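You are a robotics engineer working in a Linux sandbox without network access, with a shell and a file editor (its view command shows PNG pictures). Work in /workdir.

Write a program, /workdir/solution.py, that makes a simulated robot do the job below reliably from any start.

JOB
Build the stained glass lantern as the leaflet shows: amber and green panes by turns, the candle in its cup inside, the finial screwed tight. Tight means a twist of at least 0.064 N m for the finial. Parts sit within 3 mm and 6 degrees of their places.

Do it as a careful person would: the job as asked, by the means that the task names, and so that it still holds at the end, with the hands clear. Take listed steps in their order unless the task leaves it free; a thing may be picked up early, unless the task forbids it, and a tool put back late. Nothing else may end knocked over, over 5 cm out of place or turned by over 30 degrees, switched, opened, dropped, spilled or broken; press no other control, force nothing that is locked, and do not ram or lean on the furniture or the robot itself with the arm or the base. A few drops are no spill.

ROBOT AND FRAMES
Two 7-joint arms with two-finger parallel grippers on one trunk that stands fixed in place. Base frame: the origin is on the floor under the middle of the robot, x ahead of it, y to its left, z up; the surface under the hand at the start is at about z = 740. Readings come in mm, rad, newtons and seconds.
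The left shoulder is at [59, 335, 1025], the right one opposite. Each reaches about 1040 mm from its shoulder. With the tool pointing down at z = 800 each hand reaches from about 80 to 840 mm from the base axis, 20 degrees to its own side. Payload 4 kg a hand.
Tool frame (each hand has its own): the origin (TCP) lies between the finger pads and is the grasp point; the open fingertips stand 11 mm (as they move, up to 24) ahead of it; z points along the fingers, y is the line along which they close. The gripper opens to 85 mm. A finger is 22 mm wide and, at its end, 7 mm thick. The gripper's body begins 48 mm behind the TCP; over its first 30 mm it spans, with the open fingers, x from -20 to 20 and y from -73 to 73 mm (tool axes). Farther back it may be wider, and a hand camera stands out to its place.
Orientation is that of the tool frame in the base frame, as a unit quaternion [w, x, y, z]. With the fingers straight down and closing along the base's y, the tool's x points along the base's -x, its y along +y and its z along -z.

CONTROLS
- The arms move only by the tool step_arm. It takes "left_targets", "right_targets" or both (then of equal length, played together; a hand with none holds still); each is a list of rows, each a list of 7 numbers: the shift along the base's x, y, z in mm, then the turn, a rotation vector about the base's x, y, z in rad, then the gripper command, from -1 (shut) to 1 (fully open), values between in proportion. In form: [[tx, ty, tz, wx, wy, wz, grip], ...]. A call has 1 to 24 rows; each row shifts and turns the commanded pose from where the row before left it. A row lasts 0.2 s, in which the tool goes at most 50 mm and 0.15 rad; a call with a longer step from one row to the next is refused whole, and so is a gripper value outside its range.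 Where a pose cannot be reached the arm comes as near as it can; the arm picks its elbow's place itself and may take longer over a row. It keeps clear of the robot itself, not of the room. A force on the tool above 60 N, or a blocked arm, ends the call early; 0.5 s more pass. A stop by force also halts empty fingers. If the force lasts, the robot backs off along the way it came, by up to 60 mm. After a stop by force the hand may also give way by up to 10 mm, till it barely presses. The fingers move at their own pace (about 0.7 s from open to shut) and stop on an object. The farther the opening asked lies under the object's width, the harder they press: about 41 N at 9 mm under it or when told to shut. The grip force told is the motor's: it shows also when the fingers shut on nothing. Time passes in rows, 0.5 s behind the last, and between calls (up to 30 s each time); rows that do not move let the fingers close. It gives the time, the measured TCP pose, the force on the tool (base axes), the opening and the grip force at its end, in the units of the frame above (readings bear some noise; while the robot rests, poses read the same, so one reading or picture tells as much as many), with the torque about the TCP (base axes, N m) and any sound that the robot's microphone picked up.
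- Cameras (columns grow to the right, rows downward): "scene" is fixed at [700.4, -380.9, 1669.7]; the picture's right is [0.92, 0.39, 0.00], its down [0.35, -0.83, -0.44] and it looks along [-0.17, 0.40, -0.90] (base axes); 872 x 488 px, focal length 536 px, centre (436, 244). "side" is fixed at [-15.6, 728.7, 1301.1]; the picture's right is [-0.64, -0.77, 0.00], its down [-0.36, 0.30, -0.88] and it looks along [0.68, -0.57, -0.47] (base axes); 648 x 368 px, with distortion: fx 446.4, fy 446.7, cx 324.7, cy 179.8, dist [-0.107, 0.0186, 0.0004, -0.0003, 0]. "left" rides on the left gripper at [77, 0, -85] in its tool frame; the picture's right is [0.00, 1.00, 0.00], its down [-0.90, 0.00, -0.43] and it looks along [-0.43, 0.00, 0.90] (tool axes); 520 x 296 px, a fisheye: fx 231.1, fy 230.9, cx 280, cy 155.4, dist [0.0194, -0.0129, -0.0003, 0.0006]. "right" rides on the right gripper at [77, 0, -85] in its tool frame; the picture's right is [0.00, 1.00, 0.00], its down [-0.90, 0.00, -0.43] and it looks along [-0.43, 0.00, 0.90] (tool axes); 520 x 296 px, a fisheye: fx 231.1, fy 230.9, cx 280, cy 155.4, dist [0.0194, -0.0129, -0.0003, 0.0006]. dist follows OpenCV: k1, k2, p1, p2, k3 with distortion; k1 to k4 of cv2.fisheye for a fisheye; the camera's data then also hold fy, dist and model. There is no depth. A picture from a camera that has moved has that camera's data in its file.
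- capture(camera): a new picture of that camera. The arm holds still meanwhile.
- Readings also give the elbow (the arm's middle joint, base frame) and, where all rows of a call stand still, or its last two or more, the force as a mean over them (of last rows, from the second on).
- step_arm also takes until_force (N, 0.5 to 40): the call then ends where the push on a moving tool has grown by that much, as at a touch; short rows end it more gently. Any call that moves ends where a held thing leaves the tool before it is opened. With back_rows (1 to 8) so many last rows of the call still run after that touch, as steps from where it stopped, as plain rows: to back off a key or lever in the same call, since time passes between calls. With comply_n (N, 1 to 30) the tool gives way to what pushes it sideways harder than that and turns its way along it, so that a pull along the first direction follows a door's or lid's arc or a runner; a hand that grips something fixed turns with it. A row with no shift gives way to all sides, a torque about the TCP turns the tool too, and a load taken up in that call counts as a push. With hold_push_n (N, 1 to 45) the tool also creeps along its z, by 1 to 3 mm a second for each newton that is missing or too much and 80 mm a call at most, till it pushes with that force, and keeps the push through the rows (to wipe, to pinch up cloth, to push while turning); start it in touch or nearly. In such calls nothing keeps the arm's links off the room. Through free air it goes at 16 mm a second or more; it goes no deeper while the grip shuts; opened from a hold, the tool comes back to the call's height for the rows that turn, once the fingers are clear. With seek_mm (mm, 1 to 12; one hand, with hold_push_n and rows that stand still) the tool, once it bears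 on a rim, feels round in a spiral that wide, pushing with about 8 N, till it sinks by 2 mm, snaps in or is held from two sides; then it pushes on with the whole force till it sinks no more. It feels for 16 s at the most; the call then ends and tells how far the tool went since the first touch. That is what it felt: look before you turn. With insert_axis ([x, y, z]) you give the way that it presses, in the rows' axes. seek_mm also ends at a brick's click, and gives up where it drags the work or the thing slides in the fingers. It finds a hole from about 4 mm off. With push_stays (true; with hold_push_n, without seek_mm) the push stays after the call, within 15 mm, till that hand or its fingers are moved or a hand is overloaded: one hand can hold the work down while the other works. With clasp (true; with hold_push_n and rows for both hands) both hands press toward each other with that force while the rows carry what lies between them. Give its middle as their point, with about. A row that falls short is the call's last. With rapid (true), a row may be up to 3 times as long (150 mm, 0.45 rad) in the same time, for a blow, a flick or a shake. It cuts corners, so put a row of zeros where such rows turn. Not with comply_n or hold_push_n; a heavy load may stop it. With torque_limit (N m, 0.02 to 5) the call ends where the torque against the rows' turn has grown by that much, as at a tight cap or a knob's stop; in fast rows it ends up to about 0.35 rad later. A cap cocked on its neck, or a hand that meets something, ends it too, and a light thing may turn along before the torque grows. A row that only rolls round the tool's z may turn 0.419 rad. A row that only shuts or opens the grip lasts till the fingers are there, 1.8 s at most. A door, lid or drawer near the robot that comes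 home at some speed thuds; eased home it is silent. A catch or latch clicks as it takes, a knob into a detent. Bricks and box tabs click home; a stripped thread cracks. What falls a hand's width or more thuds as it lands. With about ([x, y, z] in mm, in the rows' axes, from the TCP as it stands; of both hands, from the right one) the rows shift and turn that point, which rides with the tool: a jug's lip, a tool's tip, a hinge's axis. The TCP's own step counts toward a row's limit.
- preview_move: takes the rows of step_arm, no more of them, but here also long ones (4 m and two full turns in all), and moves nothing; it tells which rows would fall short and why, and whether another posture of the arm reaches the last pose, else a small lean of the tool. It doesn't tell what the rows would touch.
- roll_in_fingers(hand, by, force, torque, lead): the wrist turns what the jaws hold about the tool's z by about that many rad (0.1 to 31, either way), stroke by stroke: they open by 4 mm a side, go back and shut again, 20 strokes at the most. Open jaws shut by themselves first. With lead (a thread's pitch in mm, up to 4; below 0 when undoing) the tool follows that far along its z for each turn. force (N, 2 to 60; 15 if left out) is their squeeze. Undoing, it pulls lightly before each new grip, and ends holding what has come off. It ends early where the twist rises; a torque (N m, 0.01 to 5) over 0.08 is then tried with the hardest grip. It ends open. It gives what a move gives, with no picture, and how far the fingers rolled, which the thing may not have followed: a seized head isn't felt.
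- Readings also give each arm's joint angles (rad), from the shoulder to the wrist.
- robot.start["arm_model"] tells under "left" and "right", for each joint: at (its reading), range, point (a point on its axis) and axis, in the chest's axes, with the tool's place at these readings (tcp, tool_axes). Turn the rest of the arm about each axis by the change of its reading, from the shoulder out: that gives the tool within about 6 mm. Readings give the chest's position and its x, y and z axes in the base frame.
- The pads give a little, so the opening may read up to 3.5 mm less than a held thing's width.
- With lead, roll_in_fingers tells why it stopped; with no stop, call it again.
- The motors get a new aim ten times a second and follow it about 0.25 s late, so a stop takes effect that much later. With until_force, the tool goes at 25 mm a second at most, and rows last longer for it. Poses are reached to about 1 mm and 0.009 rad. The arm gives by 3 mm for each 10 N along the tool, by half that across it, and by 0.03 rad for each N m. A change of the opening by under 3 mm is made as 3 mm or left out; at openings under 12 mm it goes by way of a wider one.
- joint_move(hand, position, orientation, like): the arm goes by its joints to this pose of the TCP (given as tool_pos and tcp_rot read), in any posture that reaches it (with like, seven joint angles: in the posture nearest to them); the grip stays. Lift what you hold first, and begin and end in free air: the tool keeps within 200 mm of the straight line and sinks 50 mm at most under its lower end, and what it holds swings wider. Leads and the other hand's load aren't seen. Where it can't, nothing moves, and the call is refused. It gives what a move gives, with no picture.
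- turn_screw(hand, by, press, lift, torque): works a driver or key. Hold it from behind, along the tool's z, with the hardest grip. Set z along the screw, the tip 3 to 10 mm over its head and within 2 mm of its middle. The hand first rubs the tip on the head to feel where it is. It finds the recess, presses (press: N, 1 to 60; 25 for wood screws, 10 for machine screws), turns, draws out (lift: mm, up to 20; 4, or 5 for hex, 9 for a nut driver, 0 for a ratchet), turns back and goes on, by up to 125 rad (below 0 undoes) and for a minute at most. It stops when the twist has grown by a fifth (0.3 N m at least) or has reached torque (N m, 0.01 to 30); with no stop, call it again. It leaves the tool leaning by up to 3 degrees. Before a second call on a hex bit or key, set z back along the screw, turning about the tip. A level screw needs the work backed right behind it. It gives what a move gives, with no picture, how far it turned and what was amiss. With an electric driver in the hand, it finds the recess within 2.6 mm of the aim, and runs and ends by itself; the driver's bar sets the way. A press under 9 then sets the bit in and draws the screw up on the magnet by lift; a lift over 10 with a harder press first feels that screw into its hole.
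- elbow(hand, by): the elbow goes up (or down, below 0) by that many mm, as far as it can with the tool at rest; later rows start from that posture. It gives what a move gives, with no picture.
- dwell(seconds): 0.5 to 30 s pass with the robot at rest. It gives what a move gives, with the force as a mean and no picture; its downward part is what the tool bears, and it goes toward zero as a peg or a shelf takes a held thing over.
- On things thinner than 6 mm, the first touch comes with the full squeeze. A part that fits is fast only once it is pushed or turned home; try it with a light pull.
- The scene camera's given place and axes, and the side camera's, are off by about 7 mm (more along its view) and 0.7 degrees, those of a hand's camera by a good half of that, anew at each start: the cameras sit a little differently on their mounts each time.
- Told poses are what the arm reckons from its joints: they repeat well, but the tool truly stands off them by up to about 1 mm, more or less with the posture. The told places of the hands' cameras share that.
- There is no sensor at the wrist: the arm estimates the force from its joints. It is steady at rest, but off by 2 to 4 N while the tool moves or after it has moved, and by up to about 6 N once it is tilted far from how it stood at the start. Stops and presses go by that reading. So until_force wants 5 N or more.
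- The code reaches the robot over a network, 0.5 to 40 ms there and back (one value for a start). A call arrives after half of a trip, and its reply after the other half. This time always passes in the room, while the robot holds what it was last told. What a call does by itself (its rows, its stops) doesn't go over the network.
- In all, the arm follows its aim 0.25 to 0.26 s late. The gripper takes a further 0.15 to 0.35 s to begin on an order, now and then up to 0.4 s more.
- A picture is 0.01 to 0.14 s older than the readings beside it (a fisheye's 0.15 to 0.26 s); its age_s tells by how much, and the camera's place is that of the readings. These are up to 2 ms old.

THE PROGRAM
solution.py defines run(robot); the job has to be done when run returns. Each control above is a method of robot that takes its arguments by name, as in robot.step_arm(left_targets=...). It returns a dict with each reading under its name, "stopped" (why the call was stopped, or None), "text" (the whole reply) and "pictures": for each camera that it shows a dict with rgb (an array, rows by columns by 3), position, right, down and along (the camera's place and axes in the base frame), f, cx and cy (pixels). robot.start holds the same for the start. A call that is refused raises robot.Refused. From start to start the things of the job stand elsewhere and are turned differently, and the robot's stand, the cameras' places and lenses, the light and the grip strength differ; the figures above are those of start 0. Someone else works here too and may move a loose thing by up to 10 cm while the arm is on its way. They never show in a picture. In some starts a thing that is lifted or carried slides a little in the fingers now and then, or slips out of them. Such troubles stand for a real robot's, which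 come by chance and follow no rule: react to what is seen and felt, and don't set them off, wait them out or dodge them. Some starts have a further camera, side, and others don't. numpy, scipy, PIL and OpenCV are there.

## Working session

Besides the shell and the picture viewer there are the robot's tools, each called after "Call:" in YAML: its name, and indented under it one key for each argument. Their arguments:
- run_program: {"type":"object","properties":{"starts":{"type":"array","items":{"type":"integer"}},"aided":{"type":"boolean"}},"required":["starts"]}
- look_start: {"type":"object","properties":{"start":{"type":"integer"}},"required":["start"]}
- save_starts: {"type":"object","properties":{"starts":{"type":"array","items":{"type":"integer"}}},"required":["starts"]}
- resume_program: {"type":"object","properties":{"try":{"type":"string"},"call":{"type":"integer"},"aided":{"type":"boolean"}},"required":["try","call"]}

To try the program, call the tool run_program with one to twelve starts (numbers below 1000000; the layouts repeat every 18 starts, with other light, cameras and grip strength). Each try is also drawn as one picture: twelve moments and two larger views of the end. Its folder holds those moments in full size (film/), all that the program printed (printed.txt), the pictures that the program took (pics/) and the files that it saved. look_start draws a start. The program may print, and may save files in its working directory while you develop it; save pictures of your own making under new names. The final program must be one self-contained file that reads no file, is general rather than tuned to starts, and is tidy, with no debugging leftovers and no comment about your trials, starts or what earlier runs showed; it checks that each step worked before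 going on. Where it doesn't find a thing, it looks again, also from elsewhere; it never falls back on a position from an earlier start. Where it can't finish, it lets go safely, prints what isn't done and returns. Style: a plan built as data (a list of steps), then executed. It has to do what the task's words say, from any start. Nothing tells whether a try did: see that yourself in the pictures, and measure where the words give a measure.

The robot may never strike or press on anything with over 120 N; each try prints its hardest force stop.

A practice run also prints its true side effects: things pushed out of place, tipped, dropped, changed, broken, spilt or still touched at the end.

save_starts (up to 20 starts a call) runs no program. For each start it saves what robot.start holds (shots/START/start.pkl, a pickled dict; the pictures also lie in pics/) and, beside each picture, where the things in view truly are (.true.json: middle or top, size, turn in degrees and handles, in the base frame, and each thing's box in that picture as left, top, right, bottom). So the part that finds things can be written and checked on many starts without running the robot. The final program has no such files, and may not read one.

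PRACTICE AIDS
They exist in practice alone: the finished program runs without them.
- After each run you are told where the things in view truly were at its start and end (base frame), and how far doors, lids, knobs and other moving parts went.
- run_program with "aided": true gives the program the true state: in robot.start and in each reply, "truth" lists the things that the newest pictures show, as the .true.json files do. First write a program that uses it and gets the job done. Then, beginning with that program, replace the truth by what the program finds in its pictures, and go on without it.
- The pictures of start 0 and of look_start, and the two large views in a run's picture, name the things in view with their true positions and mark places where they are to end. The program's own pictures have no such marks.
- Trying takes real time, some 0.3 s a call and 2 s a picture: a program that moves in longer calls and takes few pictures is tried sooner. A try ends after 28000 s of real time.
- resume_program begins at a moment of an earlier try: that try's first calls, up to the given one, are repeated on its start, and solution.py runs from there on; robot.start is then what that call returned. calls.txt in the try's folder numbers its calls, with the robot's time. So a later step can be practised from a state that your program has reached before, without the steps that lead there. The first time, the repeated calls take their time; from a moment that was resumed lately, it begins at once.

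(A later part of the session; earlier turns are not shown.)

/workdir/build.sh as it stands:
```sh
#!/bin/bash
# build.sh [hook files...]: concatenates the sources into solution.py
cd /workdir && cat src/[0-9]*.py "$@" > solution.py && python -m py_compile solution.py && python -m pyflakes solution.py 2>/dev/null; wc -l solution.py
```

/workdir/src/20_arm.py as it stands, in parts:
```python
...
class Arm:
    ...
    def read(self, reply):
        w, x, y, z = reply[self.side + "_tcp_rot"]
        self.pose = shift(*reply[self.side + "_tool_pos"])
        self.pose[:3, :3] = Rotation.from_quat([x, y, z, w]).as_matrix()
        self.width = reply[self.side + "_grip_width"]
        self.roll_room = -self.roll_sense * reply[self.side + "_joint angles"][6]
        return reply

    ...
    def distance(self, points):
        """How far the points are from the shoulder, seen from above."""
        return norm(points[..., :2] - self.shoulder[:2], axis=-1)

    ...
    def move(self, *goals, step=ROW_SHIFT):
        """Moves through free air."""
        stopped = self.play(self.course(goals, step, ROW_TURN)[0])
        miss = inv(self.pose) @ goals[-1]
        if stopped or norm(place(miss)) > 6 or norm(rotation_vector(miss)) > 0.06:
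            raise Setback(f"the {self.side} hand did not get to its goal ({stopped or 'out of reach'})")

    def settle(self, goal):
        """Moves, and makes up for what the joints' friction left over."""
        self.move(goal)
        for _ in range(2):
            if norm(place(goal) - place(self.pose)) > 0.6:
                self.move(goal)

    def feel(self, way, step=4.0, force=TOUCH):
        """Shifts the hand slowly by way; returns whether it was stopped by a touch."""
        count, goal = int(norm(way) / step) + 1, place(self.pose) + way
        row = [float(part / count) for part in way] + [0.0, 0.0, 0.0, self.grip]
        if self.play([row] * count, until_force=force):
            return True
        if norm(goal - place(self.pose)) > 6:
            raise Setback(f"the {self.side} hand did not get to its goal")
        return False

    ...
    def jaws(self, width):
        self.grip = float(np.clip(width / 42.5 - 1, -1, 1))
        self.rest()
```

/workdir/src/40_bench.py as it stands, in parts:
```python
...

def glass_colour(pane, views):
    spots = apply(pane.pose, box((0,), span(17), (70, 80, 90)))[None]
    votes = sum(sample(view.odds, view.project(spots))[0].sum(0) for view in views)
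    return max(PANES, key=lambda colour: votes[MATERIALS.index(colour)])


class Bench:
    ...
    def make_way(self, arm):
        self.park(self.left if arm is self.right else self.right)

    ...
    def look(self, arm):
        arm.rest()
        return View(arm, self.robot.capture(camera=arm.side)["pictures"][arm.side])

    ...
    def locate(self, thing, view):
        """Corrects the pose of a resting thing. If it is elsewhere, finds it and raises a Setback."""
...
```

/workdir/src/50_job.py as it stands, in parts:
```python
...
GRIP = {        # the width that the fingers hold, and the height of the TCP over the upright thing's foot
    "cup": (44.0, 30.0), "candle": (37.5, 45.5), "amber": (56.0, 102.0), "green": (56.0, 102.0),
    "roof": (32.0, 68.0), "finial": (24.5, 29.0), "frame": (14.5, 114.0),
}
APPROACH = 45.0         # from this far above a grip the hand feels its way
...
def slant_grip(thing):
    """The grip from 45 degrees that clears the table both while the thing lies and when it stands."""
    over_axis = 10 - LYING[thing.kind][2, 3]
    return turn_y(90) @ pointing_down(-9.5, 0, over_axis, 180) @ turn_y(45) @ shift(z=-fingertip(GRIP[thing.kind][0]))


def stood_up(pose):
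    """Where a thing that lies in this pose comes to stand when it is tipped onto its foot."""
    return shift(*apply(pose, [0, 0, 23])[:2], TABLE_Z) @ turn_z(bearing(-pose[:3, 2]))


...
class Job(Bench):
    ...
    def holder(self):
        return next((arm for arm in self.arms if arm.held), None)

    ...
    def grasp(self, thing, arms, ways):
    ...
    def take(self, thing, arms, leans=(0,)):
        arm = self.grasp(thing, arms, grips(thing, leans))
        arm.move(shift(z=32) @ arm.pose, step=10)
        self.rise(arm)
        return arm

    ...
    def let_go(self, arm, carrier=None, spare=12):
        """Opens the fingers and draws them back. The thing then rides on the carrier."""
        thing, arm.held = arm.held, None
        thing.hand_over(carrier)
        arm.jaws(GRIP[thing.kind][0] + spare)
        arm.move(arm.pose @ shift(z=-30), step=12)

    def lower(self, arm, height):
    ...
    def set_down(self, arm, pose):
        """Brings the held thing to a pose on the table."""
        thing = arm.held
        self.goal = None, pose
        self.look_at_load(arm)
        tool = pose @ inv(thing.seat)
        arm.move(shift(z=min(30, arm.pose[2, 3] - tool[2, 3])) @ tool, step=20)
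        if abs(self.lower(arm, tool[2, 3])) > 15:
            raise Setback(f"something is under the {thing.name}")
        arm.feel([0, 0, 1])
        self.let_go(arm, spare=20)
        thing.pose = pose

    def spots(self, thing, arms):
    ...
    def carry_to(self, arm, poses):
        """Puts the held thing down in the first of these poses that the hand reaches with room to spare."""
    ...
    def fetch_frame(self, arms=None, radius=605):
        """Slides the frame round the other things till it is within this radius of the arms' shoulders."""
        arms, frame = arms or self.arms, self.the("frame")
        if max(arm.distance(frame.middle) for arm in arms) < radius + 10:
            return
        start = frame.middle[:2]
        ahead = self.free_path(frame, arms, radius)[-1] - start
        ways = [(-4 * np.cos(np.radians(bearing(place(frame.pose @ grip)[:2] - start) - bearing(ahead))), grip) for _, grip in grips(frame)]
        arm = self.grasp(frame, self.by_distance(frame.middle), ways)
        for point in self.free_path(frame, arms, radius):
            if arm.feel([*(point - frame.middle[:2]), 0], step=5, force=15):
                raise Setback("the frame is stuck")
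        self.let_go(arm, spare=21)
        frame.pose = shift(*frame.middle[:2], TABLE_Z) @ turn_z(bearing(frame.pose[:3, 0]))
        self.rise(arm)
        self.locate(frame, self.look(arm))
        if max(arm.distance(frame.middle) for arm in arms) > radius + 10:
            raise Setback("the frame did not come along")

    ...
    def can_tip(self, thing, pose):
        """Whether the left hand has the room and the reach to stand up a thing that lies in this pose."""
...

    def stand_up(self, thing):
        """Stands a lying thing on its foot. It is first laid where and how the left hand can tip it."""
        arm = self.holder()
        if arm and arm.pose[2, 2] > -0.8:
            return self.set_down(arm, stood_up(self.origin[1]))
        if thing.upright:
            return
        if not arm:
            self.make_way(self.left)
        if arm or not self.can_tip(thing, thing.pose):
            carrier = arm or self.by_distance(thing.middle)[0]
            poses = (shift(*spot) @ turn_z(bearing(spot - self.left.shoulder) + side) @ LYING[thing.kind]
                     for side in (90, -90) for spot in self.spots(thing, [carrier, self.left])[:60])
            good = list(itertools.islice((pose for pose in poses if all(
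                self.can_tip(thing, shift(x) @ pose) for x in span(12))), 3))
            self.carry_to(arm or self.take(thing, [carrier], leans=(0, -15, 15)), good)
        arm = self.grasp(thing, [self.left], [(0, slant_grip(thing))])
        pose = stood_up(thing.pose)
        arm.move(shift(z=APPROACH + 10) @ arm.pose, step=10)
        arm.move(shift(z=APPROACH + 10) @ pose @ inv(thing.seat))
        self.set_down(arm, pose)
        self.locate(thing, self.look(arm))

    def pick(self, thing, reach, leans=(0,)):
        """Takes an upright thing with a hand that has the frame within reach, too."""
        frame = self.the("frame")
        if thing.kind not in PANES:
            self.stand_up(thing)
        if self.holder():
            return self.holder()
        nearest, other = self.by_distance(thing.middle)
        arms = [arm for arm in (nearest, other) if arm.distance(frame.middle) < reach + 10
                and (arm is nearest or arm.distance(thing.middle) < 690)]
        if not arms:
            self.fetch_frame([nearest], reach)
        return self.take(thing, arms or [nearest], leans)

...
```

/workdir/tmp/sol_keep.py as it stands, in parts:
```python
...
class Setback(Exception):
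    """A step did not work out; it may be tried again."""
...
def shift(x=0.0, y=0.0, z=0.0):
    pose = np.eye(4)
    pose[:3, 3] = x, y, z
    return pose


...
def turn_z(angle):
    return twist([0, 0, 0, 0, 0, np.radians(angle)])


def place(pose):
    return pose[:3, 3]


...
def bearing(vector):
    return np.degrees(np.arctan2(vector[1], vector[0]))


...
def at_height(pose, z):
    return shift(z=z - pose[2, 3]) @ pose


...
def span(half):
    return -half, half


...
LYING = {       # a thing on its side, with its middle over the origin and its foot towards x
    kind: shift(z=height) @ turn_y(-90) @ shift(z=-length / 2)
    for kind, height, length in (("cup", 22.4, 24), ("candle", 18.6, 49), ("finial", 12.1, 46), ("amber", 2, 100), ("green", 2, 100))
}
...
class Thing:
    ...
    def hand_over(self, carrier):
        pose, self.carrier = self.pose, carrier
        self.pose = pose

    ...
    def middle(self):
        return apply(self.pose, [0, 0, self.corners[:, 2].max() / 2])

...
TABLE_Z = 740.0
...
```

View /workdir/start0/pics/000_side.png

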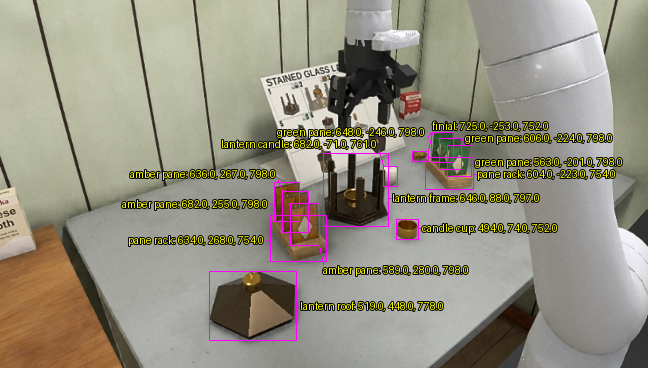

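```bash
cd /workdir && python - <<'E'
p='src/20_arm.py'; s=open(p).read()
s=s.replace("if stopped or norm(place(miss)) > 6 or","if stopped or norm(place(miss)) > 12 or")
s=s.replace("if norm(goal - place(self.pose)) > 6:","if norm(goal - place(self.pose)) > 12:")
s=s.replace('''            if norm(place(goal) - place(self.pose)) > 0.6:
                self.move(goal)
''','''            if norm(place(goal) - place(self.pose)) > 0.6:
                self.move(goal)
        if norm(place(goal) - place(self.pose)) > 3:
            raise Setback(f"the {self.side} hand does not settle at its goal")
''')
open(p,'w').write(s)

p='src/40_bench.py'; s=open(p).read()
s=s.replace('''def glass_colour(''','''def at_rest(thing):
    """The thing's pose, set level on the table."""
    spot = shift(*thing.middle[:2], TABLE_Z)
    if thing.upright:
        return spot @ turn_z(bearing(thing.pose[:3, 0]))
    return spot @ turn_z(bearing(-thing.pose[:3, 2])) @ LYING[thing.kind]


def glass_colour(''')
open(p,'w').write(s)

p='src/50_job.py'; s=open(p).read()
s=s.replace('''        thing.hand_over(carrier)
        arm.jaws(GRIP''','''        thing.hand_over(carrier)
        if carrier is None:
            thing.pose = at_rest(thing)
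        arm.jaws(GRIP''')
s=s.replace('''        self.let_go(arm, spare=20)
        thing.pose = pose
''','''        self.let_go(arm, spare=20)
''')
s=s.replace('''        frame.pose = shift(*frame.middle[:2], TABLE_Z) @ turn_z(bearing(frame.pose[:3, 0]))
''','')
a=s.index('    def stand_up(self, thing):'); b=s.index('    def pick(self')
s=s[:a]+'''    def lay_for_tipping(self, thing):
        """Lays a thing where and how the left hand can tip it, or else where that hand can take it on."""
        arm = self.holder() or (self.left if self.left.distance(thing.middle) < 670 else self.right)
        spots = self.spots(thing, [arm, self.left])
        poses = [shift(*spot) @ turn_z(bearing(spot - self.left.shoulder) + side) @ LYING[thing.kind]
                 for side in (90, -90) for spot in spots]
        good = (pose for pose in poses if all(self.can_tip(thing, shift(x) @ pose) for x in span(10)))
        poses = list(itertools.islice(good, 3)) + poses * (arm is self.right)
        self.carry_to(self.holder() or self.take(thing, [arm], leans=(0, -15, 15)), poses)

    def stand_up(self, thing):
        """Stands a lying thing on its foot, by taking it at a slant and leaning the hand over the other way."""
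        arm = self.holder()
        if not arm or arm.pose[2, 2] < -0.85:
            if thing.upright:
                return
            for _ in range(3):
                if not self.holder():
                    self.make_way(self.left)
                    if self.can_tip(thing, thing.pose):
                        break
                self.lay_for_tipping(thing)
            arm = self.grasp(thing, [self.left], [(0, slant_grip(thing))])
        pose = stood_up(self.origin[1])
        arm.move(at_height(arm.pose, (pose @ inv(thing.seat))[2, 3] + APPROACH + 10), step=10)
        arm.move(shift(z=APPROACH + 10) @ pose @ inv(thing.seat))
        self.set_down(arm, pose)
        self.locate(thing, self.look(arm))

'''+s[b:]
open(p,'w').write(s)
E
./build.sh dev/hook.py; grep -n "== screw_finial" -A60 runs/018_start1/notes.txt | cut -c1-200
```

```text
1393 solution.py
143:== screw_finial t 380.8
144-[52] t=391 call=316 right grasp<take<stand_up<pick w=45.9 [447.8, -261.6, 971.9]
145-   fit finial on_table OK [0.96] moved [0.5, -0.3, 0.0] err [-0.5, -1.0, 0.1] tilt 89/90.0
146-[53] t=394 call=319 right grasp<take<stand_up<pick w=45.9 [447.9, -262.5, 811.6]
147-   fit finial on_table OK [0.96] moved [0.3, -0.3, -0.0] err [-0.2, -1.3, 0.1] tilt 89/90.0
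148-[54] t=401 call=326 right grasp<take<stand_up<pick w=24.8 [447.7, -263.0, 767.5]
149-   fit finial on_table OK [0.87] moved [0.8, 0.6, -0.0] err [0.3, -1.2, 0.1] tilt 89/90.0
150-[55] t=407 call=332 right look_at_load<set_down<carry_to<stand_up w=24.8 [371.1, 22.4, 974.5]
151-   fit finial in_hand OK [0.85, 0.83, 0.77, 0.2] moved [0.7, 0.1, 1.0] err [-0.6, -1.8, 0.2] tilt 89/89.8
152-   lower short 1.2
153-[56] t=432 call=346 left grasp<stand_up<pick<screw_finial w=43.9 [368.0, 17.4, 972.0]
154-   fit finial on_table OK [0.97] moved [-2.3, 5.8, -0.0] err [-1.4, -0.1, 0.1] tilt 87/90.0
155-[57] t=435 call=349 left grasp<stand_up<pick<screw_finial w=43.9 [365.0, 24.2, 812.2]
156-   fit finial on_table OK [0.92] moved [-0.0, -0.4, -0.0] err [-1.3, -0.6, 0.1] tilt 87/90.0
157-[58] t=442 call=356 left grasp<stand_up<pick<screw_finial w=24.8 [365.2, 23.2, 766.9]
158-   fit finial on_table OK [0.85] moved [0.1, 0.0, -0.0] err [-0.8, -1.0, 0.1] tilt 87/90.0
159-[59] t=448 call=360 left look_at_load<set_down<stand_up<pick w=24.8 [379.4, 35.4, 821.6]
160-   fit finial in_hand OK [0.69, 0.69, 0.14, 0.24] moved [0.2, -0.1, -0.8] err [0.4, -0.2, 0.5] tilt 3/0.3
161-   lower short 0.7
162-[60] t=457 call=368 left stand_up<pick<screw_finial w=45.2 [393.6, 49.0, 789.9]
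163-   fit finial on_table OK [0.92] moved [-1.4, -2.0, -0.0] err [-1.2, -0.9, -0.0] tilt 0/0.0
164-[61] t=467 call=375 left grasp<take<pick<screw_finial w=45.2 [366.2, 24.1, 972.0]
165-   fit finial on_table OK [0.9] moved [1.8, 0.7, -0.0] err [0.6, -0.2, -0.0] tilt 0/0.0
166-[62] t=470 call=378 left grasp<take<pick<screw_finial w=45.2 [367.8, 25.7, 813.8]
167-   fit finial on_table OK [0.95] moved [-0.3, 0.1, 0.0] err [0.3, -0.1, -0.0] tilt 0/0.0
168-[63] t=478 call=385 left grasp<take<pick<screw_finial w=24.4 [367.7, 24.4, 767.9]
169-   fit finial on_table OK [0.8] moved [0.8, 0.5, -0.0] err [0.3, -0.2, 0.0] tilt 0/0.0
170-[64] t=486 call=391 left look_at_load<insert<screw_finial w=24.4 [561.6, -5.8, 975.8]
171-   fit finial in_hand OK [0.47, 0.47, 0.35, 0.24] moved [0.0, -0.1, 0.8] err [-1.0, 0.0, 0.7] tilt 0/0.4
172-   fit roof on_table OK [0.87] moved [0.6, -0.4, -0.0] err [-0.4, -0.2, -0.0] tilt 0/0.0
173-   lower short 1.0
174-[65] t=504 call=405 right screw_finial w=44.6 [561.5, -6.1, 1013.0]
175-   fit roof on_table OK [0.92] moved [0.2, 0.4, -0.0] err [-0.3, 0.2, -0.0] tilt 0/0.0
176-   >> roll_in_fingers 573.2 screw_finial ['fingers rolled: 17.977', 'strokes: 6']
177-   >> roll_in_fingers 644.5 screw_finial ['fingers rolled: 15.533', 'strokes: 6']
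178-   >> roll_in_fingers 682.8 screw_finial ['fingers rolled: 4.381', 'strokes: 4', 'stopped: the twist at the wrist rose to the torque asked for']
179-   >> roll_in_fingers 694.5 screw_finial ['fingers rolled: 0.035', 'strokes: 2', 'stopped: the twist at the wrist rose to the torque asked for']
180-[66] t=698 call=415 right screw_finial w=45.9 [559.3, -5.4, 991.4]
181-   fit roof on_table OK [0.92] moved [-1.9, -0.7, 0.0] err [-1.2, -1.5, -0.0] tilt 0/0.0
182-   fit finial in_seat OK [0.52, 0.52, 0.23] moved [0.1, -0.0, 2.5] err [-1.0, -1.5, 2.5] tilt 0/0.0
183-== clear_hands t 697.9
```

Call:
run_program:
  starts: [36,38,39,40,41,42,43,44,45,46,47,48]
  aided: true

```text
start 36: the program ran to its end; ended at 935 s after 614 calls; force stops 0; side effects: none; picture: runs/020_start36/film.png
truly, at the start (base frame, mm): lantern frame middle [646.0, 88.0, 797.0], turned 85.0 degrees; candle cup middle [494.0, 74.0, 752.0], turned -109.0 degrees; lantern candle middle [682.0, -71.0, 761.0], turned -141.0 degrees; amber pane middle [589.0, 280.0, 798.0], turned -105.0 degrees; amber pane middle [636.0, 267.0, 798.0], turned -105.0 degrees; amber pane middle [682.0, 255.0, 798.0], turned -105.0 degrees; green pane middle [563.0, -201.0, 798.0], turned -117.0 degrees; green pane middle [606.0, -224.0, 798.0], turned -117.0 degrees; green pane middle [648.0, -246.0, 798.0], turned -117.0 degrees; lantern roof middle [519.0, 448.0, 778.0], turned 81.0 degrees; finial middle [725.0, -253.0, 752.0], turned 68.0 degrees; pane rack middle [604.0, -223.0, 754.0], turned -117.0 degrees; pane rack middle [634.0, 268.0, 754.0], turned -105.0 degrees
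truly, at the end (base frame, mm): lantern frame middle [573.0, 10.0, 797.0], turned 63.0 degrees; candle cup middle [572.0, 10.0, 786.0], turned -8.0 degrees; lantern candle middle [572.0, 10.0, 799.0], turned 99.0 degrees; amber pane middle [620.0, 41.0, 804.0], turned -56.0 degrees; amber pane middle [523.0, 35.0, 804.0], turned 63.0 degrees; amber pane middle [575.0, -45.0, 804.0], turned 3.0 degrees; green pane middle [571.0, 66.0, 804.0], turned 3.0 degrees; green pane middle [526.0, -21.0, 804.0], turned 124.0 degrees; green pane middle [623.0, -16.0, 804.0], turned -117.0 degrees; lantern roof middle [573.0, 10.0, 885.0], turned -116.0 degrees; finial middle [573.0, 10.0, 934.0], turned 161.0 degrees; pane rack middle [604.0, -223.0, 754.0], turned -117.0 degrees
[7] survey | no candle is seen
[15] survey | no candle is seen
[33] fit_round candle 37.0 | the candle was not where it had been
[40] fetch_frame | something slipped out of the left hand
[43] fit_pane amber 0 | the frame was not where it had been
The lantern is built.

start 38: the program ran to its end; ended at 692 s after 429 calls; force stops 0; side effects: none; picture: runs/020_start38/film.png
truly, at the start (base frame, mm): lantern frame middle [574.0, -26.0, 797.0], turned 105.0 degrees; candle cup middle [411.0, 65.0, 752.0], turned -12.0 degrees; lantern candle middle [402.0, -46.0, 761.0], turned 102.0 degrees; amber pane middle [518.0, 167.0, 798.0], turned -86.0 degrees; amber pane middle [566.0, 171.0, 798.0], turned -86.0 degrees; amber pane middle [614.0, 174.0, 798.0], turned -86.0 degrees; green pane middle [605.0, -213.0, 798.0], turned -98.0 degrees; green pane middle [653.0, -219.0, 798.0], turned -98.0 degrees; green pane middle [701.0, -226.0, 798.0], turned -98.0 degrees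; lantern roof middle [620.0, 385.0, 778.0], turned 158.0 degrees; finial middle [639.0, -335.0, 752.0], turned 97.0 degrees; pane rack middle [564.0, 171.0, 754.0], turned -86.0 degrees; pane rack middle [651.0, -219.0, 754.0], turned -98.0 degrees
truly, at the end (base frame, mm): lantern frame middle [565.0, -15.0, 797.0], turned 109.0 degrees; candle cup middle [566.0, -15.0, 786.0], turned 133.0 degrees; lantern candle middle [565.0, -16.0, 799.0], turned -6.0 degrees; amber pane middle [576.0, 39.0, 804.0], turned -10.0 degrees; amber pane middle [512.0, -34.0, 804.0], turned -71.0 degrees; amber pane middle [608.0, -52.0, 804.0], turned 49.0 degrees; green pane middle [523.0, 21.0, 804.0], turned 49.0 degrees; green pane middle [554.0, -71.0, 804.0], turned 169.0 degrees; green pane middle [618.0, 3.0, 804.0], turned -71.0 degrees; lantern roof middle [565.0, -15.0, 885.0], turned -9.0 degrees; finial middle [565.0, -15.0, 934.0], turned -95.0 degrees; pane rack middle [651.0, -219.0, 754.0], turned -98.0 degrees
The lantern is built.

start 39: the program ran to its end; ended at 734 s after 462 calls; force stops 0; side effects: none; picture: runs/020_start39/film.png
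truly, at the start (base frame, mm): lantern frame middle [669.0, 61.0, 797.0], turned 148.0 degrees; candle cup middle [424.0, 29.0, 752.0], turned -128.0 degrees; lantern candle middle [511.0, -150.0, 761.0], turned 168.0 degrees; amber pane middle [512.0, 247.0, 798.0], turned -63.0 degrees; amber pane middle [554.0, 269.0, 798.0], turned -63.0 degrees; amber pane middle [597.0, 291.0, 798.0], turned -63.0 degrees; green pane middle [644.0, -232.0, 798.0], turned -113.0 degrees; green pane middle [688.0, -251.0, 798.0], turned -113.0 degrees; green pane middle [732.0, -270.0, 798.0], turned -113.0 degrees; lantern roof middle [624.0, 485.0, 778.0], turned -19.0 degrees; finial middle [596.0, -449.0, 752.0], turned 150.0 degrees; pane rack middle [553.0, 268.0, 754.0], turned -63.0 degrees
truly, at the end (base frame, mm): lantern frame middle [565.0, -8.0, 797.0], turned 137.0 degrees; candle cup middle [565.0, -8.0, 786.0], turned -1.0 degrees; lantern candle middle [565.0, -9.0, 799.0], turned -68.0 degrees; amber pane middle [604.0, 33.0, 804.0], turned -43.0 degrees; amber pane middle [511.0, 5.0, 804.0], turned 77.0 degrees; amber pane middle [581.0, -61.0, 804.0], turned -163.0 degrees; green pane middle [549.0, 46.0, 804.0], turned 18.0 degrees; green pane middle [527.0, -48.0, 804.0], turned 137.0 degrees; green pane middle [620.0, -20.0, 804.0], turned -103.0 degrees; lantern roof middle [565.0, -7.0, 885.0], turned 137.0 degrees; finial middle [565.0, -7.0, 934.0], turned 138.0 degrees; pane rack middle [553.0, 268.0, 754.0], turned -63.0 degrees
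[20] fetch_frame | the frame was not where it had been
The lantern is built.

start 40: the program ran to its end; ended at 693 s after 431 calls; force stops 0; side effects: none; picture: runs/020_start40/film.png
truly, at the start (base frame, mm): lantern frame middle [604.0, 61.0, 797.0], turned 105.0 degrees; candle cup middle [420.0, 265.0, 752.0], turned -128.0 degrees; lantern candle middle [416.0, 123.0, 761.0], turned -51.0 degrees; amber pane middle [608.0, 382.0, 798.0], turned -116.0 degrees; amber pane middle [651.0, 361.0, 798.0], turned -116.0 degrees; amber pane middle [694.0, 340.0, 798.0], turned -116.0 degrees; green pane middle [477.0, -117.0, 798.0], turned -77.0 degrees; green pane middle [524.0, -106.0, 798.0], turned -77.0 degrees; green pane middle [570.0, -95.0, 798.0], turned -77.0 degrees; lantern roof middle [629.0, 555.0, 778.0], turned -79.0 degrees; finial middle [341.0, -203.0, 752.0], turned 147.0 degrees; pane rack middle [522.0, -107.0, 754.0], turned -77.0 degrees; pane rack middle [650.0, 362.0, 754.0], turned -116.0 degrees; lantern leaflet middle [868.0, 98.0, 873.0], turned -95.0 degrees
truly, at the end (base frame, mm): lantern frame middle [529.0, 50.0, 797.0], turned 117.0 degrees; candle cup middle [529.0, 49.0, 786.0], turned -39.0 degrees; lantern candle middle [529.0, 50.0, 799.0], turned 59.0 degrees; amber pane middle [578.0, 76.0, 804.0], turned 117.0 degrees; amber pane middle [481.0, 80.0, 804.0], turned -123.0 degrees; amber pane middle [526.0, -6.0, 804.0], turned 177.0 degrees; green pane middle [532.0, 105.0, 804.0], turned 177.0 degrees; green pane middle [479.0, 25.0, 804.0], turned -63.0 degrees; green pane middle [576.0, 20.0, 804.0], turned -123.0 degrees; lantern roof middle [529.0, 50.0, 885.0], turned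 117.0 degrees; finial middle [529.0, 50.0, 934.0], turned 124.0 degrees; pane rack middle [522.0, -107.0, 754.0], turned -77.0 degrees; pane rack middle [650.0, 362.0, 754.0], turned -116.0 degrees
[20] fetch_frame | the frame was not where it had been
The lantern is built.

start 41: the program ran to its end; ended at 721 s after 461 calls; force stops 0; side effects: none; picture: runs/020_start41/film.png
truly, at the start (base frame, mm): lantern frame middle [411.0, 4.0, 797.0], turned -166.0 degrees; candle cup middle [464.0, 163.0, 752.0], turned 86.0 degrees; lantern candle middle [572.0, -86.0, 761.0], turned -128.0 degrees; amber pane middle [567.0, 163.0, 798.0], turned -129.0 degrees; amber pane middle [604.0, 133.0, 798.0], turned -129.0 degrees; amber pane middle [641.0, 103.0, 798.0], turned -129.0 degrees; green pane middle [579.0, -225.0, 798.0], turned -105.0 degrees; green pane middle [625.0, -237.0, 798.0], turned -105.0 degrees; green pane middle [672.0, -250.0, 798.0], turned -105.0 degrees; lantern roof middle [537.0, 416.0, 778.0], turned -158.0 degrees; finial middle [567.0, -397.0, 752.0], turned -1.0 degrees; pane rack middle [603.0, 134.0, 754.0], turned -129.0 degrees; pane rack middle [624.0, -237.0, 754.0], turned -105.0 degrees; lantern leaflet middle [825.0, -36.0, 873.0], turned -93.0 degrees
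truly, at the end (base frame, mm): lantern frame middle [411.0, 4.0, 797.0], turned -166.0 degrees; candle cup middle [411.0, 5.0, 786.0], turned -165.0 degrees; lantern candle middle [411.0, 5.0, 799.0], turned 167.0 degrees; amber pane middle [452.0, 44.0, 804.0], turned -46.0 degrees; amber pane middle [358.0, 20.0, 804.0], turned -106.0 degrees; amber pane middle [425.0, -50.0, 804.0], turned 14.0 degrees; green pane middle [398.0, 58.0, 804.0], turned 14.0 degrees; green pane middle [371.0, -34.0, 804.0], turned 134.0 degrees; green pane middle [465.0, -12.0, 804.0], turned -106.0 degrees; lantern roof middle [412.0, 4.0, 885.0], turned 15.0 degrees; finial middle [412.0, 4.0, 934.0], turned -131.0 degrees; pane rack middle [624.0, -237.0, 754.0], turned -105.0 degrees
The lantern is built.

start 42: the program ran to its end; ended at 696 s after 432 calls; force stops 0; side effects: none; picture: runs/020_start42/film.png
truly, at the start (base frame, mm): lantern frame middle [628.0, 48.0, 797.0], turned -71.0 degrees; candle cup middle [445.0, 167.0, 752.0], turned 46.0 degrees; lantern candle middle [431.0, 0.0, 761.0], turned -62.0 degrees; amber pane middle [579.0, 219.0, 798.0], turned -76.0 degrees; amber pane middle [626.0, 231.0, 798.0], turned -76.0 degrees; amber pane middle [672.0, 243.0, 798.0], turned -76.0 degrees; green pane middle [605.0, -201.0, 798.0], turned -96.0 degrees; green pane middle [653.0, -206.0, 798.0], turned -96.0 degrees; green pane middle [701.0, -211.0, 798.0], turned -96.0 degrees; lantern roof middle [625.0, 384.0, 778.0], turned -88.0 degrees; finial middle [383.0, -220.0, 752.0], turned 38.0 degrees; pane rack middle [651.0, -206.0, 754.0], turned -96.0 degrees; pane rack middle [624.0, 231.0, 754.0], turned -76.0 degrees
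truly, at the end (base frame, mm): lantern frame middle [565.0, -10.0, 797.0], turned -76.0 degrees; candle cup middle [565.0, -10.0, 786.0], turned 140.0 degrees; lantern candle middle [565.0, -10.0, 799.0], turned 25.0 degrees; amber pane middle [581.0, 44.0, 804.0], turned -16.0 degrees; amber pane middle [511.0, -22.0, 804.0], turned 104.0 degrees; amber pane middle [604.0, -50.0, 804.0], turned 44.0 degrees; green pane middle [526.0, 31.0, 804.0], turned 44.0 degrees; green pane middle [549.0, -63.0, 804.0], turned 164.0 degrees; green pane middle [619.0, 4.0, 804.0], turned -76.0 degrees; lantern roof middle [564.0, -9.0, 885.0], turned 105.0 degrees; finial middle [564.0, -9.0, 934.0], turned 150.0 degrees; pane rack middle [651.0, -206.0, 754.0], turned -96.0 degrees
[34] fit_pane green 1 | something slipped out of the right hand
The lantern is built.

start 43: the program ran to its end; ended at 725 s after 442 calls; force stops 0; side effects: none; picture: runs/020_start43/film.png
truly, at the start (base frame, mm): lantern frame middle [692.0, 116.0, 797.0], turned 110.0 degrees; candle cup middle [527.0, 135.0, 752.0], turned -14.0 degrees; lantern candle middle [463.0, 159.0, 761.0], turned -173.0 degrees; amber pane middle [556.0, 345.0, 798.0], turned -69.0 degrees; amber pane middle [601.0, 362.0, 798.0], turned -69.0 degrees; amber pane middle [646.0, 380.0, 798.0], turned -69.0 degrees; green pane middle [495.0, -115.0, 798.0], turned -92.0 degrees; green pane middle [543.0, -117.0, 798.0], turned -92.0 degrees; green pane middle [591.0, -119.0, 798.0], turned -92.0 degrees; lantern roof middle [594.0, 573.0, 778.0], turned 150.0 degrees; finial middle [663.0, -76.0, 752.0], turned -47.0 degrees; pane rack middle [599.0, 362.0, 754.0], turned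 -69.0 degrees; pane rack middle [541.0, -117.0, 754.0], turned -92.0 degrees
truly, at the end (base frame, mm): lantern frame middle [545.0, 23.0, 797.0], turned 95.0 degrees; candle cup middle [544.0, 23.0, 786.0], turned 71.0 degrees; lantern candle middle [544.0, 23.0, 799.0], turned -86.0 degrees; amber pane middle [568.0, 74.0, 804.0], turned -25.0 degrees; amber pane middle [489.0, 18.0, 804.0], turned 95.0 degrees; amber pane middle [578.0, -22.0, 804.0], turned 35.0 degrees; green pane middle [512.0, 69.0, 804.0], turned 34.0 degrees; green pane middle [521.0, -27.0, 804.0], turned 155.0 degrees; green pane middle [601.0, 28.0, 804.0], turned -85.0 degrees; lantern roof middle [545.0, 23.0, 885.0], turned -25.0 degrees; finial middle [545.0, 23.0, 934.0], turned -63.0 degrees; pane rack middle [599.0, 362.0, 754.0], turned -69.0 degrees; pane rack middle [541.0, -117.0, 754.0], turned -92.0 degrees
[20] fetch_frame | the frame was not where it had been
The lantern is built.

start 44: the program ran to its end; ended at 728 s after 441 calls; force stops 0; side effects: none; picture: runs/020_start44/film.png
truly, at the start (base frame, mm): lantern frame middle [681.0, 66.0, 797.0], turned 48.0 degrees; candle cup middle [508.0, 175.0, 752.0], turned 123.0 degrees; lantern candle middle [418.0, 62.0, 761.0], turned -80.0 degrees; amber pane middle [657.0, 287.0, 798.0], turned -85.0 degrees; amber pane middle [705.0, 291.0, 798.0], turned -85.0 degrees; amber pane middle [753.0, 295.0, 798.0], turned -85.0 degrees; green pane middle [522.0, -156.0, 798.0], turned -79.0 degrees; green pane middle [569.0, -146.0, 798.0], turned -79.0 degrees; green pane middle [616.0, -137.0, 798.0], turned -79.0 degrees; lantern roof middle [480.0, 515.0, 778.0], turned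 -176.0 degrees; finial middle [538.0, -284.0, 752.0], turned -61.0 degrees; pane rack middle [704.0, 291.0, 754.0], turned -85.0 degrees; pane rack middle [567.0, -147.0, 754.0], turned -79.0 degrees; lantern leaflet middle [906.0, 90.0, 873.0], turned -90.0 degrees
truly, at the end (base frame, mm): lantern frame middle [565.0, -7.0, 797.0], turned 37.0 degrees; candle cup middle [565.0, -7.0, 786.0], turned -165.0 degrees; lantern candle middle [565.0, -8.0, 799.0], turned -4.0 degrees; amber pane middle [586.0, 44.0, 804.0], turned 157.0 degrees; amber pane middle [509.0, -15.0, 804.0], turned -83.0 degrees; amber pane middle [599.0, -52.0, 804.0], turned 37.0 degrees; green pane middle [532.0, 37.0, 804.0], turned -143.0 degrees; green pane middle [543.0, -58.0, 804.0], turned -23.0 degrees; green pane middle [621.0, -1.0, 804.0], turned -82.0 degrees; lantern roof middle [565.0, -7.0, 885.0], turned 38.0 degrees; finial middle [565.0, -7.0, 934.0], turned -146.0 degrees; pane rack middle [567.0, -147.0, 754.0], turned -79.0 degrees
[20] fetch_frame | the frame was not where it had been
The lantern is built.

start 45: the program ran to its end; ended at 727 s after 434 calls; force stops 0; side effects: none; picture: runs/020_start45/film.png
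truly, at the start (base frame, mm): lantern frame middle [631.0, 53.0, 797.0], turned -115.0 degrees; candle cup middle [398.0, 152.0, 752.0], turned 140.0 degrees; lantern candle middle [436.0, -34.0, 761.0], turned 116.0 degrees; amber pane middle [600.0, 324.0, 798.0], turned -95.0 degrees; amber pane middle [648.0, 319.0, 798.0], turned -95.0 degrees; amber pane middle [696.0, 315.0, 798.0], turned -95.0 degrees; green pane middle [612.0, -187.0, 798.0], turned -117.0 degrees; green pane middle [655.0, -209.0, 798.0], turned -117.0 degrees; green pane middle [698.0, -230.0, 798.0], turned -117.0 degrees; lantern roof middle [609.0, 511.0, 778.0], turned 154.0 degrees; finial middle [630.0, -354.0, 752.0], turned -10.0 degrees; pane rack middle [646.0, 320.0, 754.0], turned -95.0 degrees; pane rack middle [654.0, -208.0, 754.0], turned -117.0 degrees; lantern leaflet middle [858.0, 52.0, 873.0], turned -90.0 degrees
truly, at the end (base frame, mm): lantern frame middle [564.0, -4.0, 797.0], turned -124.0 degrees; candle cup middle [563.0, -3.0, 786.0], turned -129.0 degrees; lantern candle middle [564.0, -4.0, 799.0], turned -144.0 degrees; amber pane middle [614.0, 21.0, 804.0], turned 116.0 degrees; amber pane middle [516.0, 27.0, 804.0], turned -124.0 degrees; amber pane middle [561.0, -59.0, 804.0], turned -4.0 degrees; green pane middle [566.0, 52.0, 804.0], turned -3.0 degrees; green pane middle [514.0, -28.0, 804.0], turned 116.0 degrees; green pane middle [611.0, -35.0, 804.0], turned -124.0 degrees; lantern roof middle [564.0, -4.0, 885.0], turned -2.0 degrees; finial middle [564.0, -4.0, 934.0], turned -96.0 degrees; pane rack middle [646.0, 320.0, 754.0], turned -95.0 degrees; pane rack middle [654.0, -208.0, 754.0], turned -117.0 degrees
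[20] fetch_frame | the frame was not where it had been
The lantern is built.

start 46: the program ran to its end; ended at 692 s after 432 calls; force stops 0; side effects: none; picture: runs/020_start46/film.png
truly, at the start (base frame, mm): lantern frame middle [602.0, 46.0, 797.0], turned 95.0 degrees; candle cup middle [454.0, 194.0, 752.0], turned 26.0 degrees; lantern candle middle [443.0, -63.0, 761.0], turned 121.0 degrees; amber pane middle [561.0, 200.0, 798.0], turned -78.0 degrees; amber pane middle [608.0, 210.0, 798.0], turned -78.0 degrees; amber pane middle [655.0, 219.0, 798.0], turned -78.0 degrees; green pane middle [611.0, -250.0, 798.0], turned -105.0 degrees; green pane middle [657.0, -263.0, 798.0], turned -105.0 degrees; green pane middle [704.0, -276.0, 798.0], turned -105.0 degrees; lantern roof middle [524.0, 396.0, 778.0], turned -21.0 degrees; finial middle [407.0, -166.0, 752.0], turned -41.0 degrees; pane rack middle [656.0, -263.0, 754.0], turned -105.0 degrees; pane rack middle [606.0, 209.0, 754.0], turned -78.0 degrees
truly, at the end (base frame, mm): lantern frame middle [565.0, 2.0, 797.0], turned 77.0 degrees; candle cup middle [565.0, 3.0, 786.0], turned 144.0 degrees; lantern candle middle [565.0, 3.0, 799.0], turned 25.0 degrees; amber pane middle [603.0, 43.0, 804.0], turned -43.0 degrees; amber pane middle [510.0, 15.0, 804.0], turned 77.0 degrees; amber pane middle [582.0, -52.0, 804.0], turned 17.0 degrees; green pane middle [549.0, 56.0, 804.0], turned 17.0 degrees; green pane middle [527.0, -38.0, 804.0], turned 137.0 degrees; green pane middle [620.0, -10.0, 804.0], turned -103.0 degrees; lantern roof middle [565.0, 2.0, 885.0], turned -163.0 degrees; finial middle [565.0, 2.0, 934.0], turned 130.0 degrees;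 pane rack middle [656.0, -263.0, 754.0], turned -105.0 degrees
[20] fetch_frame | the frame was not where it had been
The lantern is built.

start 47: the program ran to its end; ended at 390 s after 320 calls; force stops 0; side effects: none; picture: runs/020_start47/film.png
truly, at the start (base frame, mm): lantern frame middle [696.0, -11.0, 797.0], turned 87.0 degrees; candle cup middle [461.0, -39.0, 752.0], turned -143.0 degrees; lantern candle middle [531.0, -126.0, 761.0], turned -92.0 degrees; amber pane middle [680.0, 307.0, 798.0], turned -125.0 degrees; amber pane middle [719.0, 279.0, 798.0], turned -125.0 degrees; amber pane middle [759.0, 252.0, 798.0], turned -125.0 degrees; green pane middle [636.0, -187.0, 798.0], turned -84.0 degrees; green pane middle [683.0, -182.0, 798.0], turned -84.0 degrees; green pane middle [731.0, -177.0, 798.0], turned -84.0 degrees; lantern roof middle [746.0, 490.0, 778.0], turned 60.0 degrees; finial middle [635.0, -278.0, 752.0], turned -79.0 degrees; pane rack middle [682.0, -182.0, 754.0], turned -84.0 degrees; pane rack middle [718.0, 280.0, 754.0], turned -125.0 degrees
truly, at the end (base frame, mm): lantern frame middle [552.0, -25.0, 797.0], turned 68.0 degrees; candle cup middle [552.0, -25.0, 786.0], turned 68.0 degrees; lantern candle middle [553.0, -25.0, 799.0], turned 109.0 degrees; amber pane middle [596.0, 10.0, 804.0], turned -52.0 degrees; amber pane middle [500.0, -5.0, 804.0], turned 68.0 degrees; amber pane middle [561.0, -80.0, 804.0], turned -172.0 degrees; green pane middle [545.0, 30.0, 804.0], turned -172.0 degrees; green pane middle [508.0, -60.0, 804.0], turned -52.0 degrees; green pane middle [682.0, -54.0, 742.0], turned 46.0 degrees; lantern roof middle [746.0, 490.0, 778.0], turned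 60.0 degrees; finial middle [635.0, -278.0, 752.0], turned -79.0 degrees
[23] fetch_frame | the frame was not where it had been
[48] fit_pane green 5 | something slipped out of the right hand
[49] fit_pane green 5 | a green pane lies flat
[49] fit_pane green 5 | a green pane lies flat
[49] fit_pane green 5 | a green pane lies flat
[49] fit_pane green 5 | a green pane lies flat
[49] fit_pane green 5 | a green pane lies flat
[49] fit_pane green 5 | a green pane lies flat
[49] fit_pane green 5 | a green pane lies flat
Not done: slide the green pane into face 6; put the roof on; screw the finial tight; take the hands away

start 48: the program ran to its end; ended at 685 s after 414 calls; force stops 0; side effects: none; picture: runs/020_start48/film.png
truly, at the start (base frame, mm): lantern frame middle [614.0, 42.0, 797.0], turned -89.0 degrees; candle cup middle [585.0, 211.0, 752.0], turned -161.0 degrees; lantern candle middle [437.0, -53.0, 761.0], turned 178.0 degrees; amber pane middle [521.0, 319.0, 798.0], turned -87.0 degrees; amber pane middle [569.0, 322.0, 798.0], turned -87.0 degrees; amber pane middle [617.0, 324.0, 798.0], turned -87.0 degrees; green pane middle [457.0, -192.0, 798.0], turned -98.0 degrees; green pane middle [504.0, -199.0, 798.0], turned -98.0 degrees; green pane middle [552.0, -206.0, 798.0], turned -98.0 degrees; lantern roof middle [725.0, 532.0, 778.0], turned -83.0 degrees; finial middle [636.0, -305.0, 752.0], turned 97.0 degrees; pane rack middle [567.0, 321.0, 754.0], turned -87.0 degrees; pane rack middle [503.0, -198.0, 754.0], turned -98.0 degrees
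truly, at the end (base frame, mm): lantern frame middle [561.0, -2.0, 797.0], turned -89.0 degrees; candle cup middle [560.0, -3.0, 786.0], turned -33.0 degrees; lantern candle middle [559.0, -3.0, 799.0], turned 106.0 degrees; amber pane middle [588.0, 47.0, 804.0], turned 151.0 degrees; amber pane middle [505.0, -2.0, 804.0], turned -90.0 degrees; amber pane middle [589.0, -50.0, 804.0], turned 31.0 degrees; green pane middle [532.0, 46.0, 804.0], turned 30.0 degrees; green pane middle [532.0, -51.0, 804.0], turned 151.0 degrees; green pane middle [616.0, -2.0, 804.0], turned -89.0 degrees; lantern roof middle [560.0, -2.0, 885.0], turned 90.0 degrees; finial middle [560.0, -2.0, 934.0], turned 158.0 degrees; pane rack middle [502.0, -198.0, 754.0], turned -98.0 degrees; pane rack middle [567.0, 322.0, 754.0], turned -87.0 degrees
The lantern is built.
```

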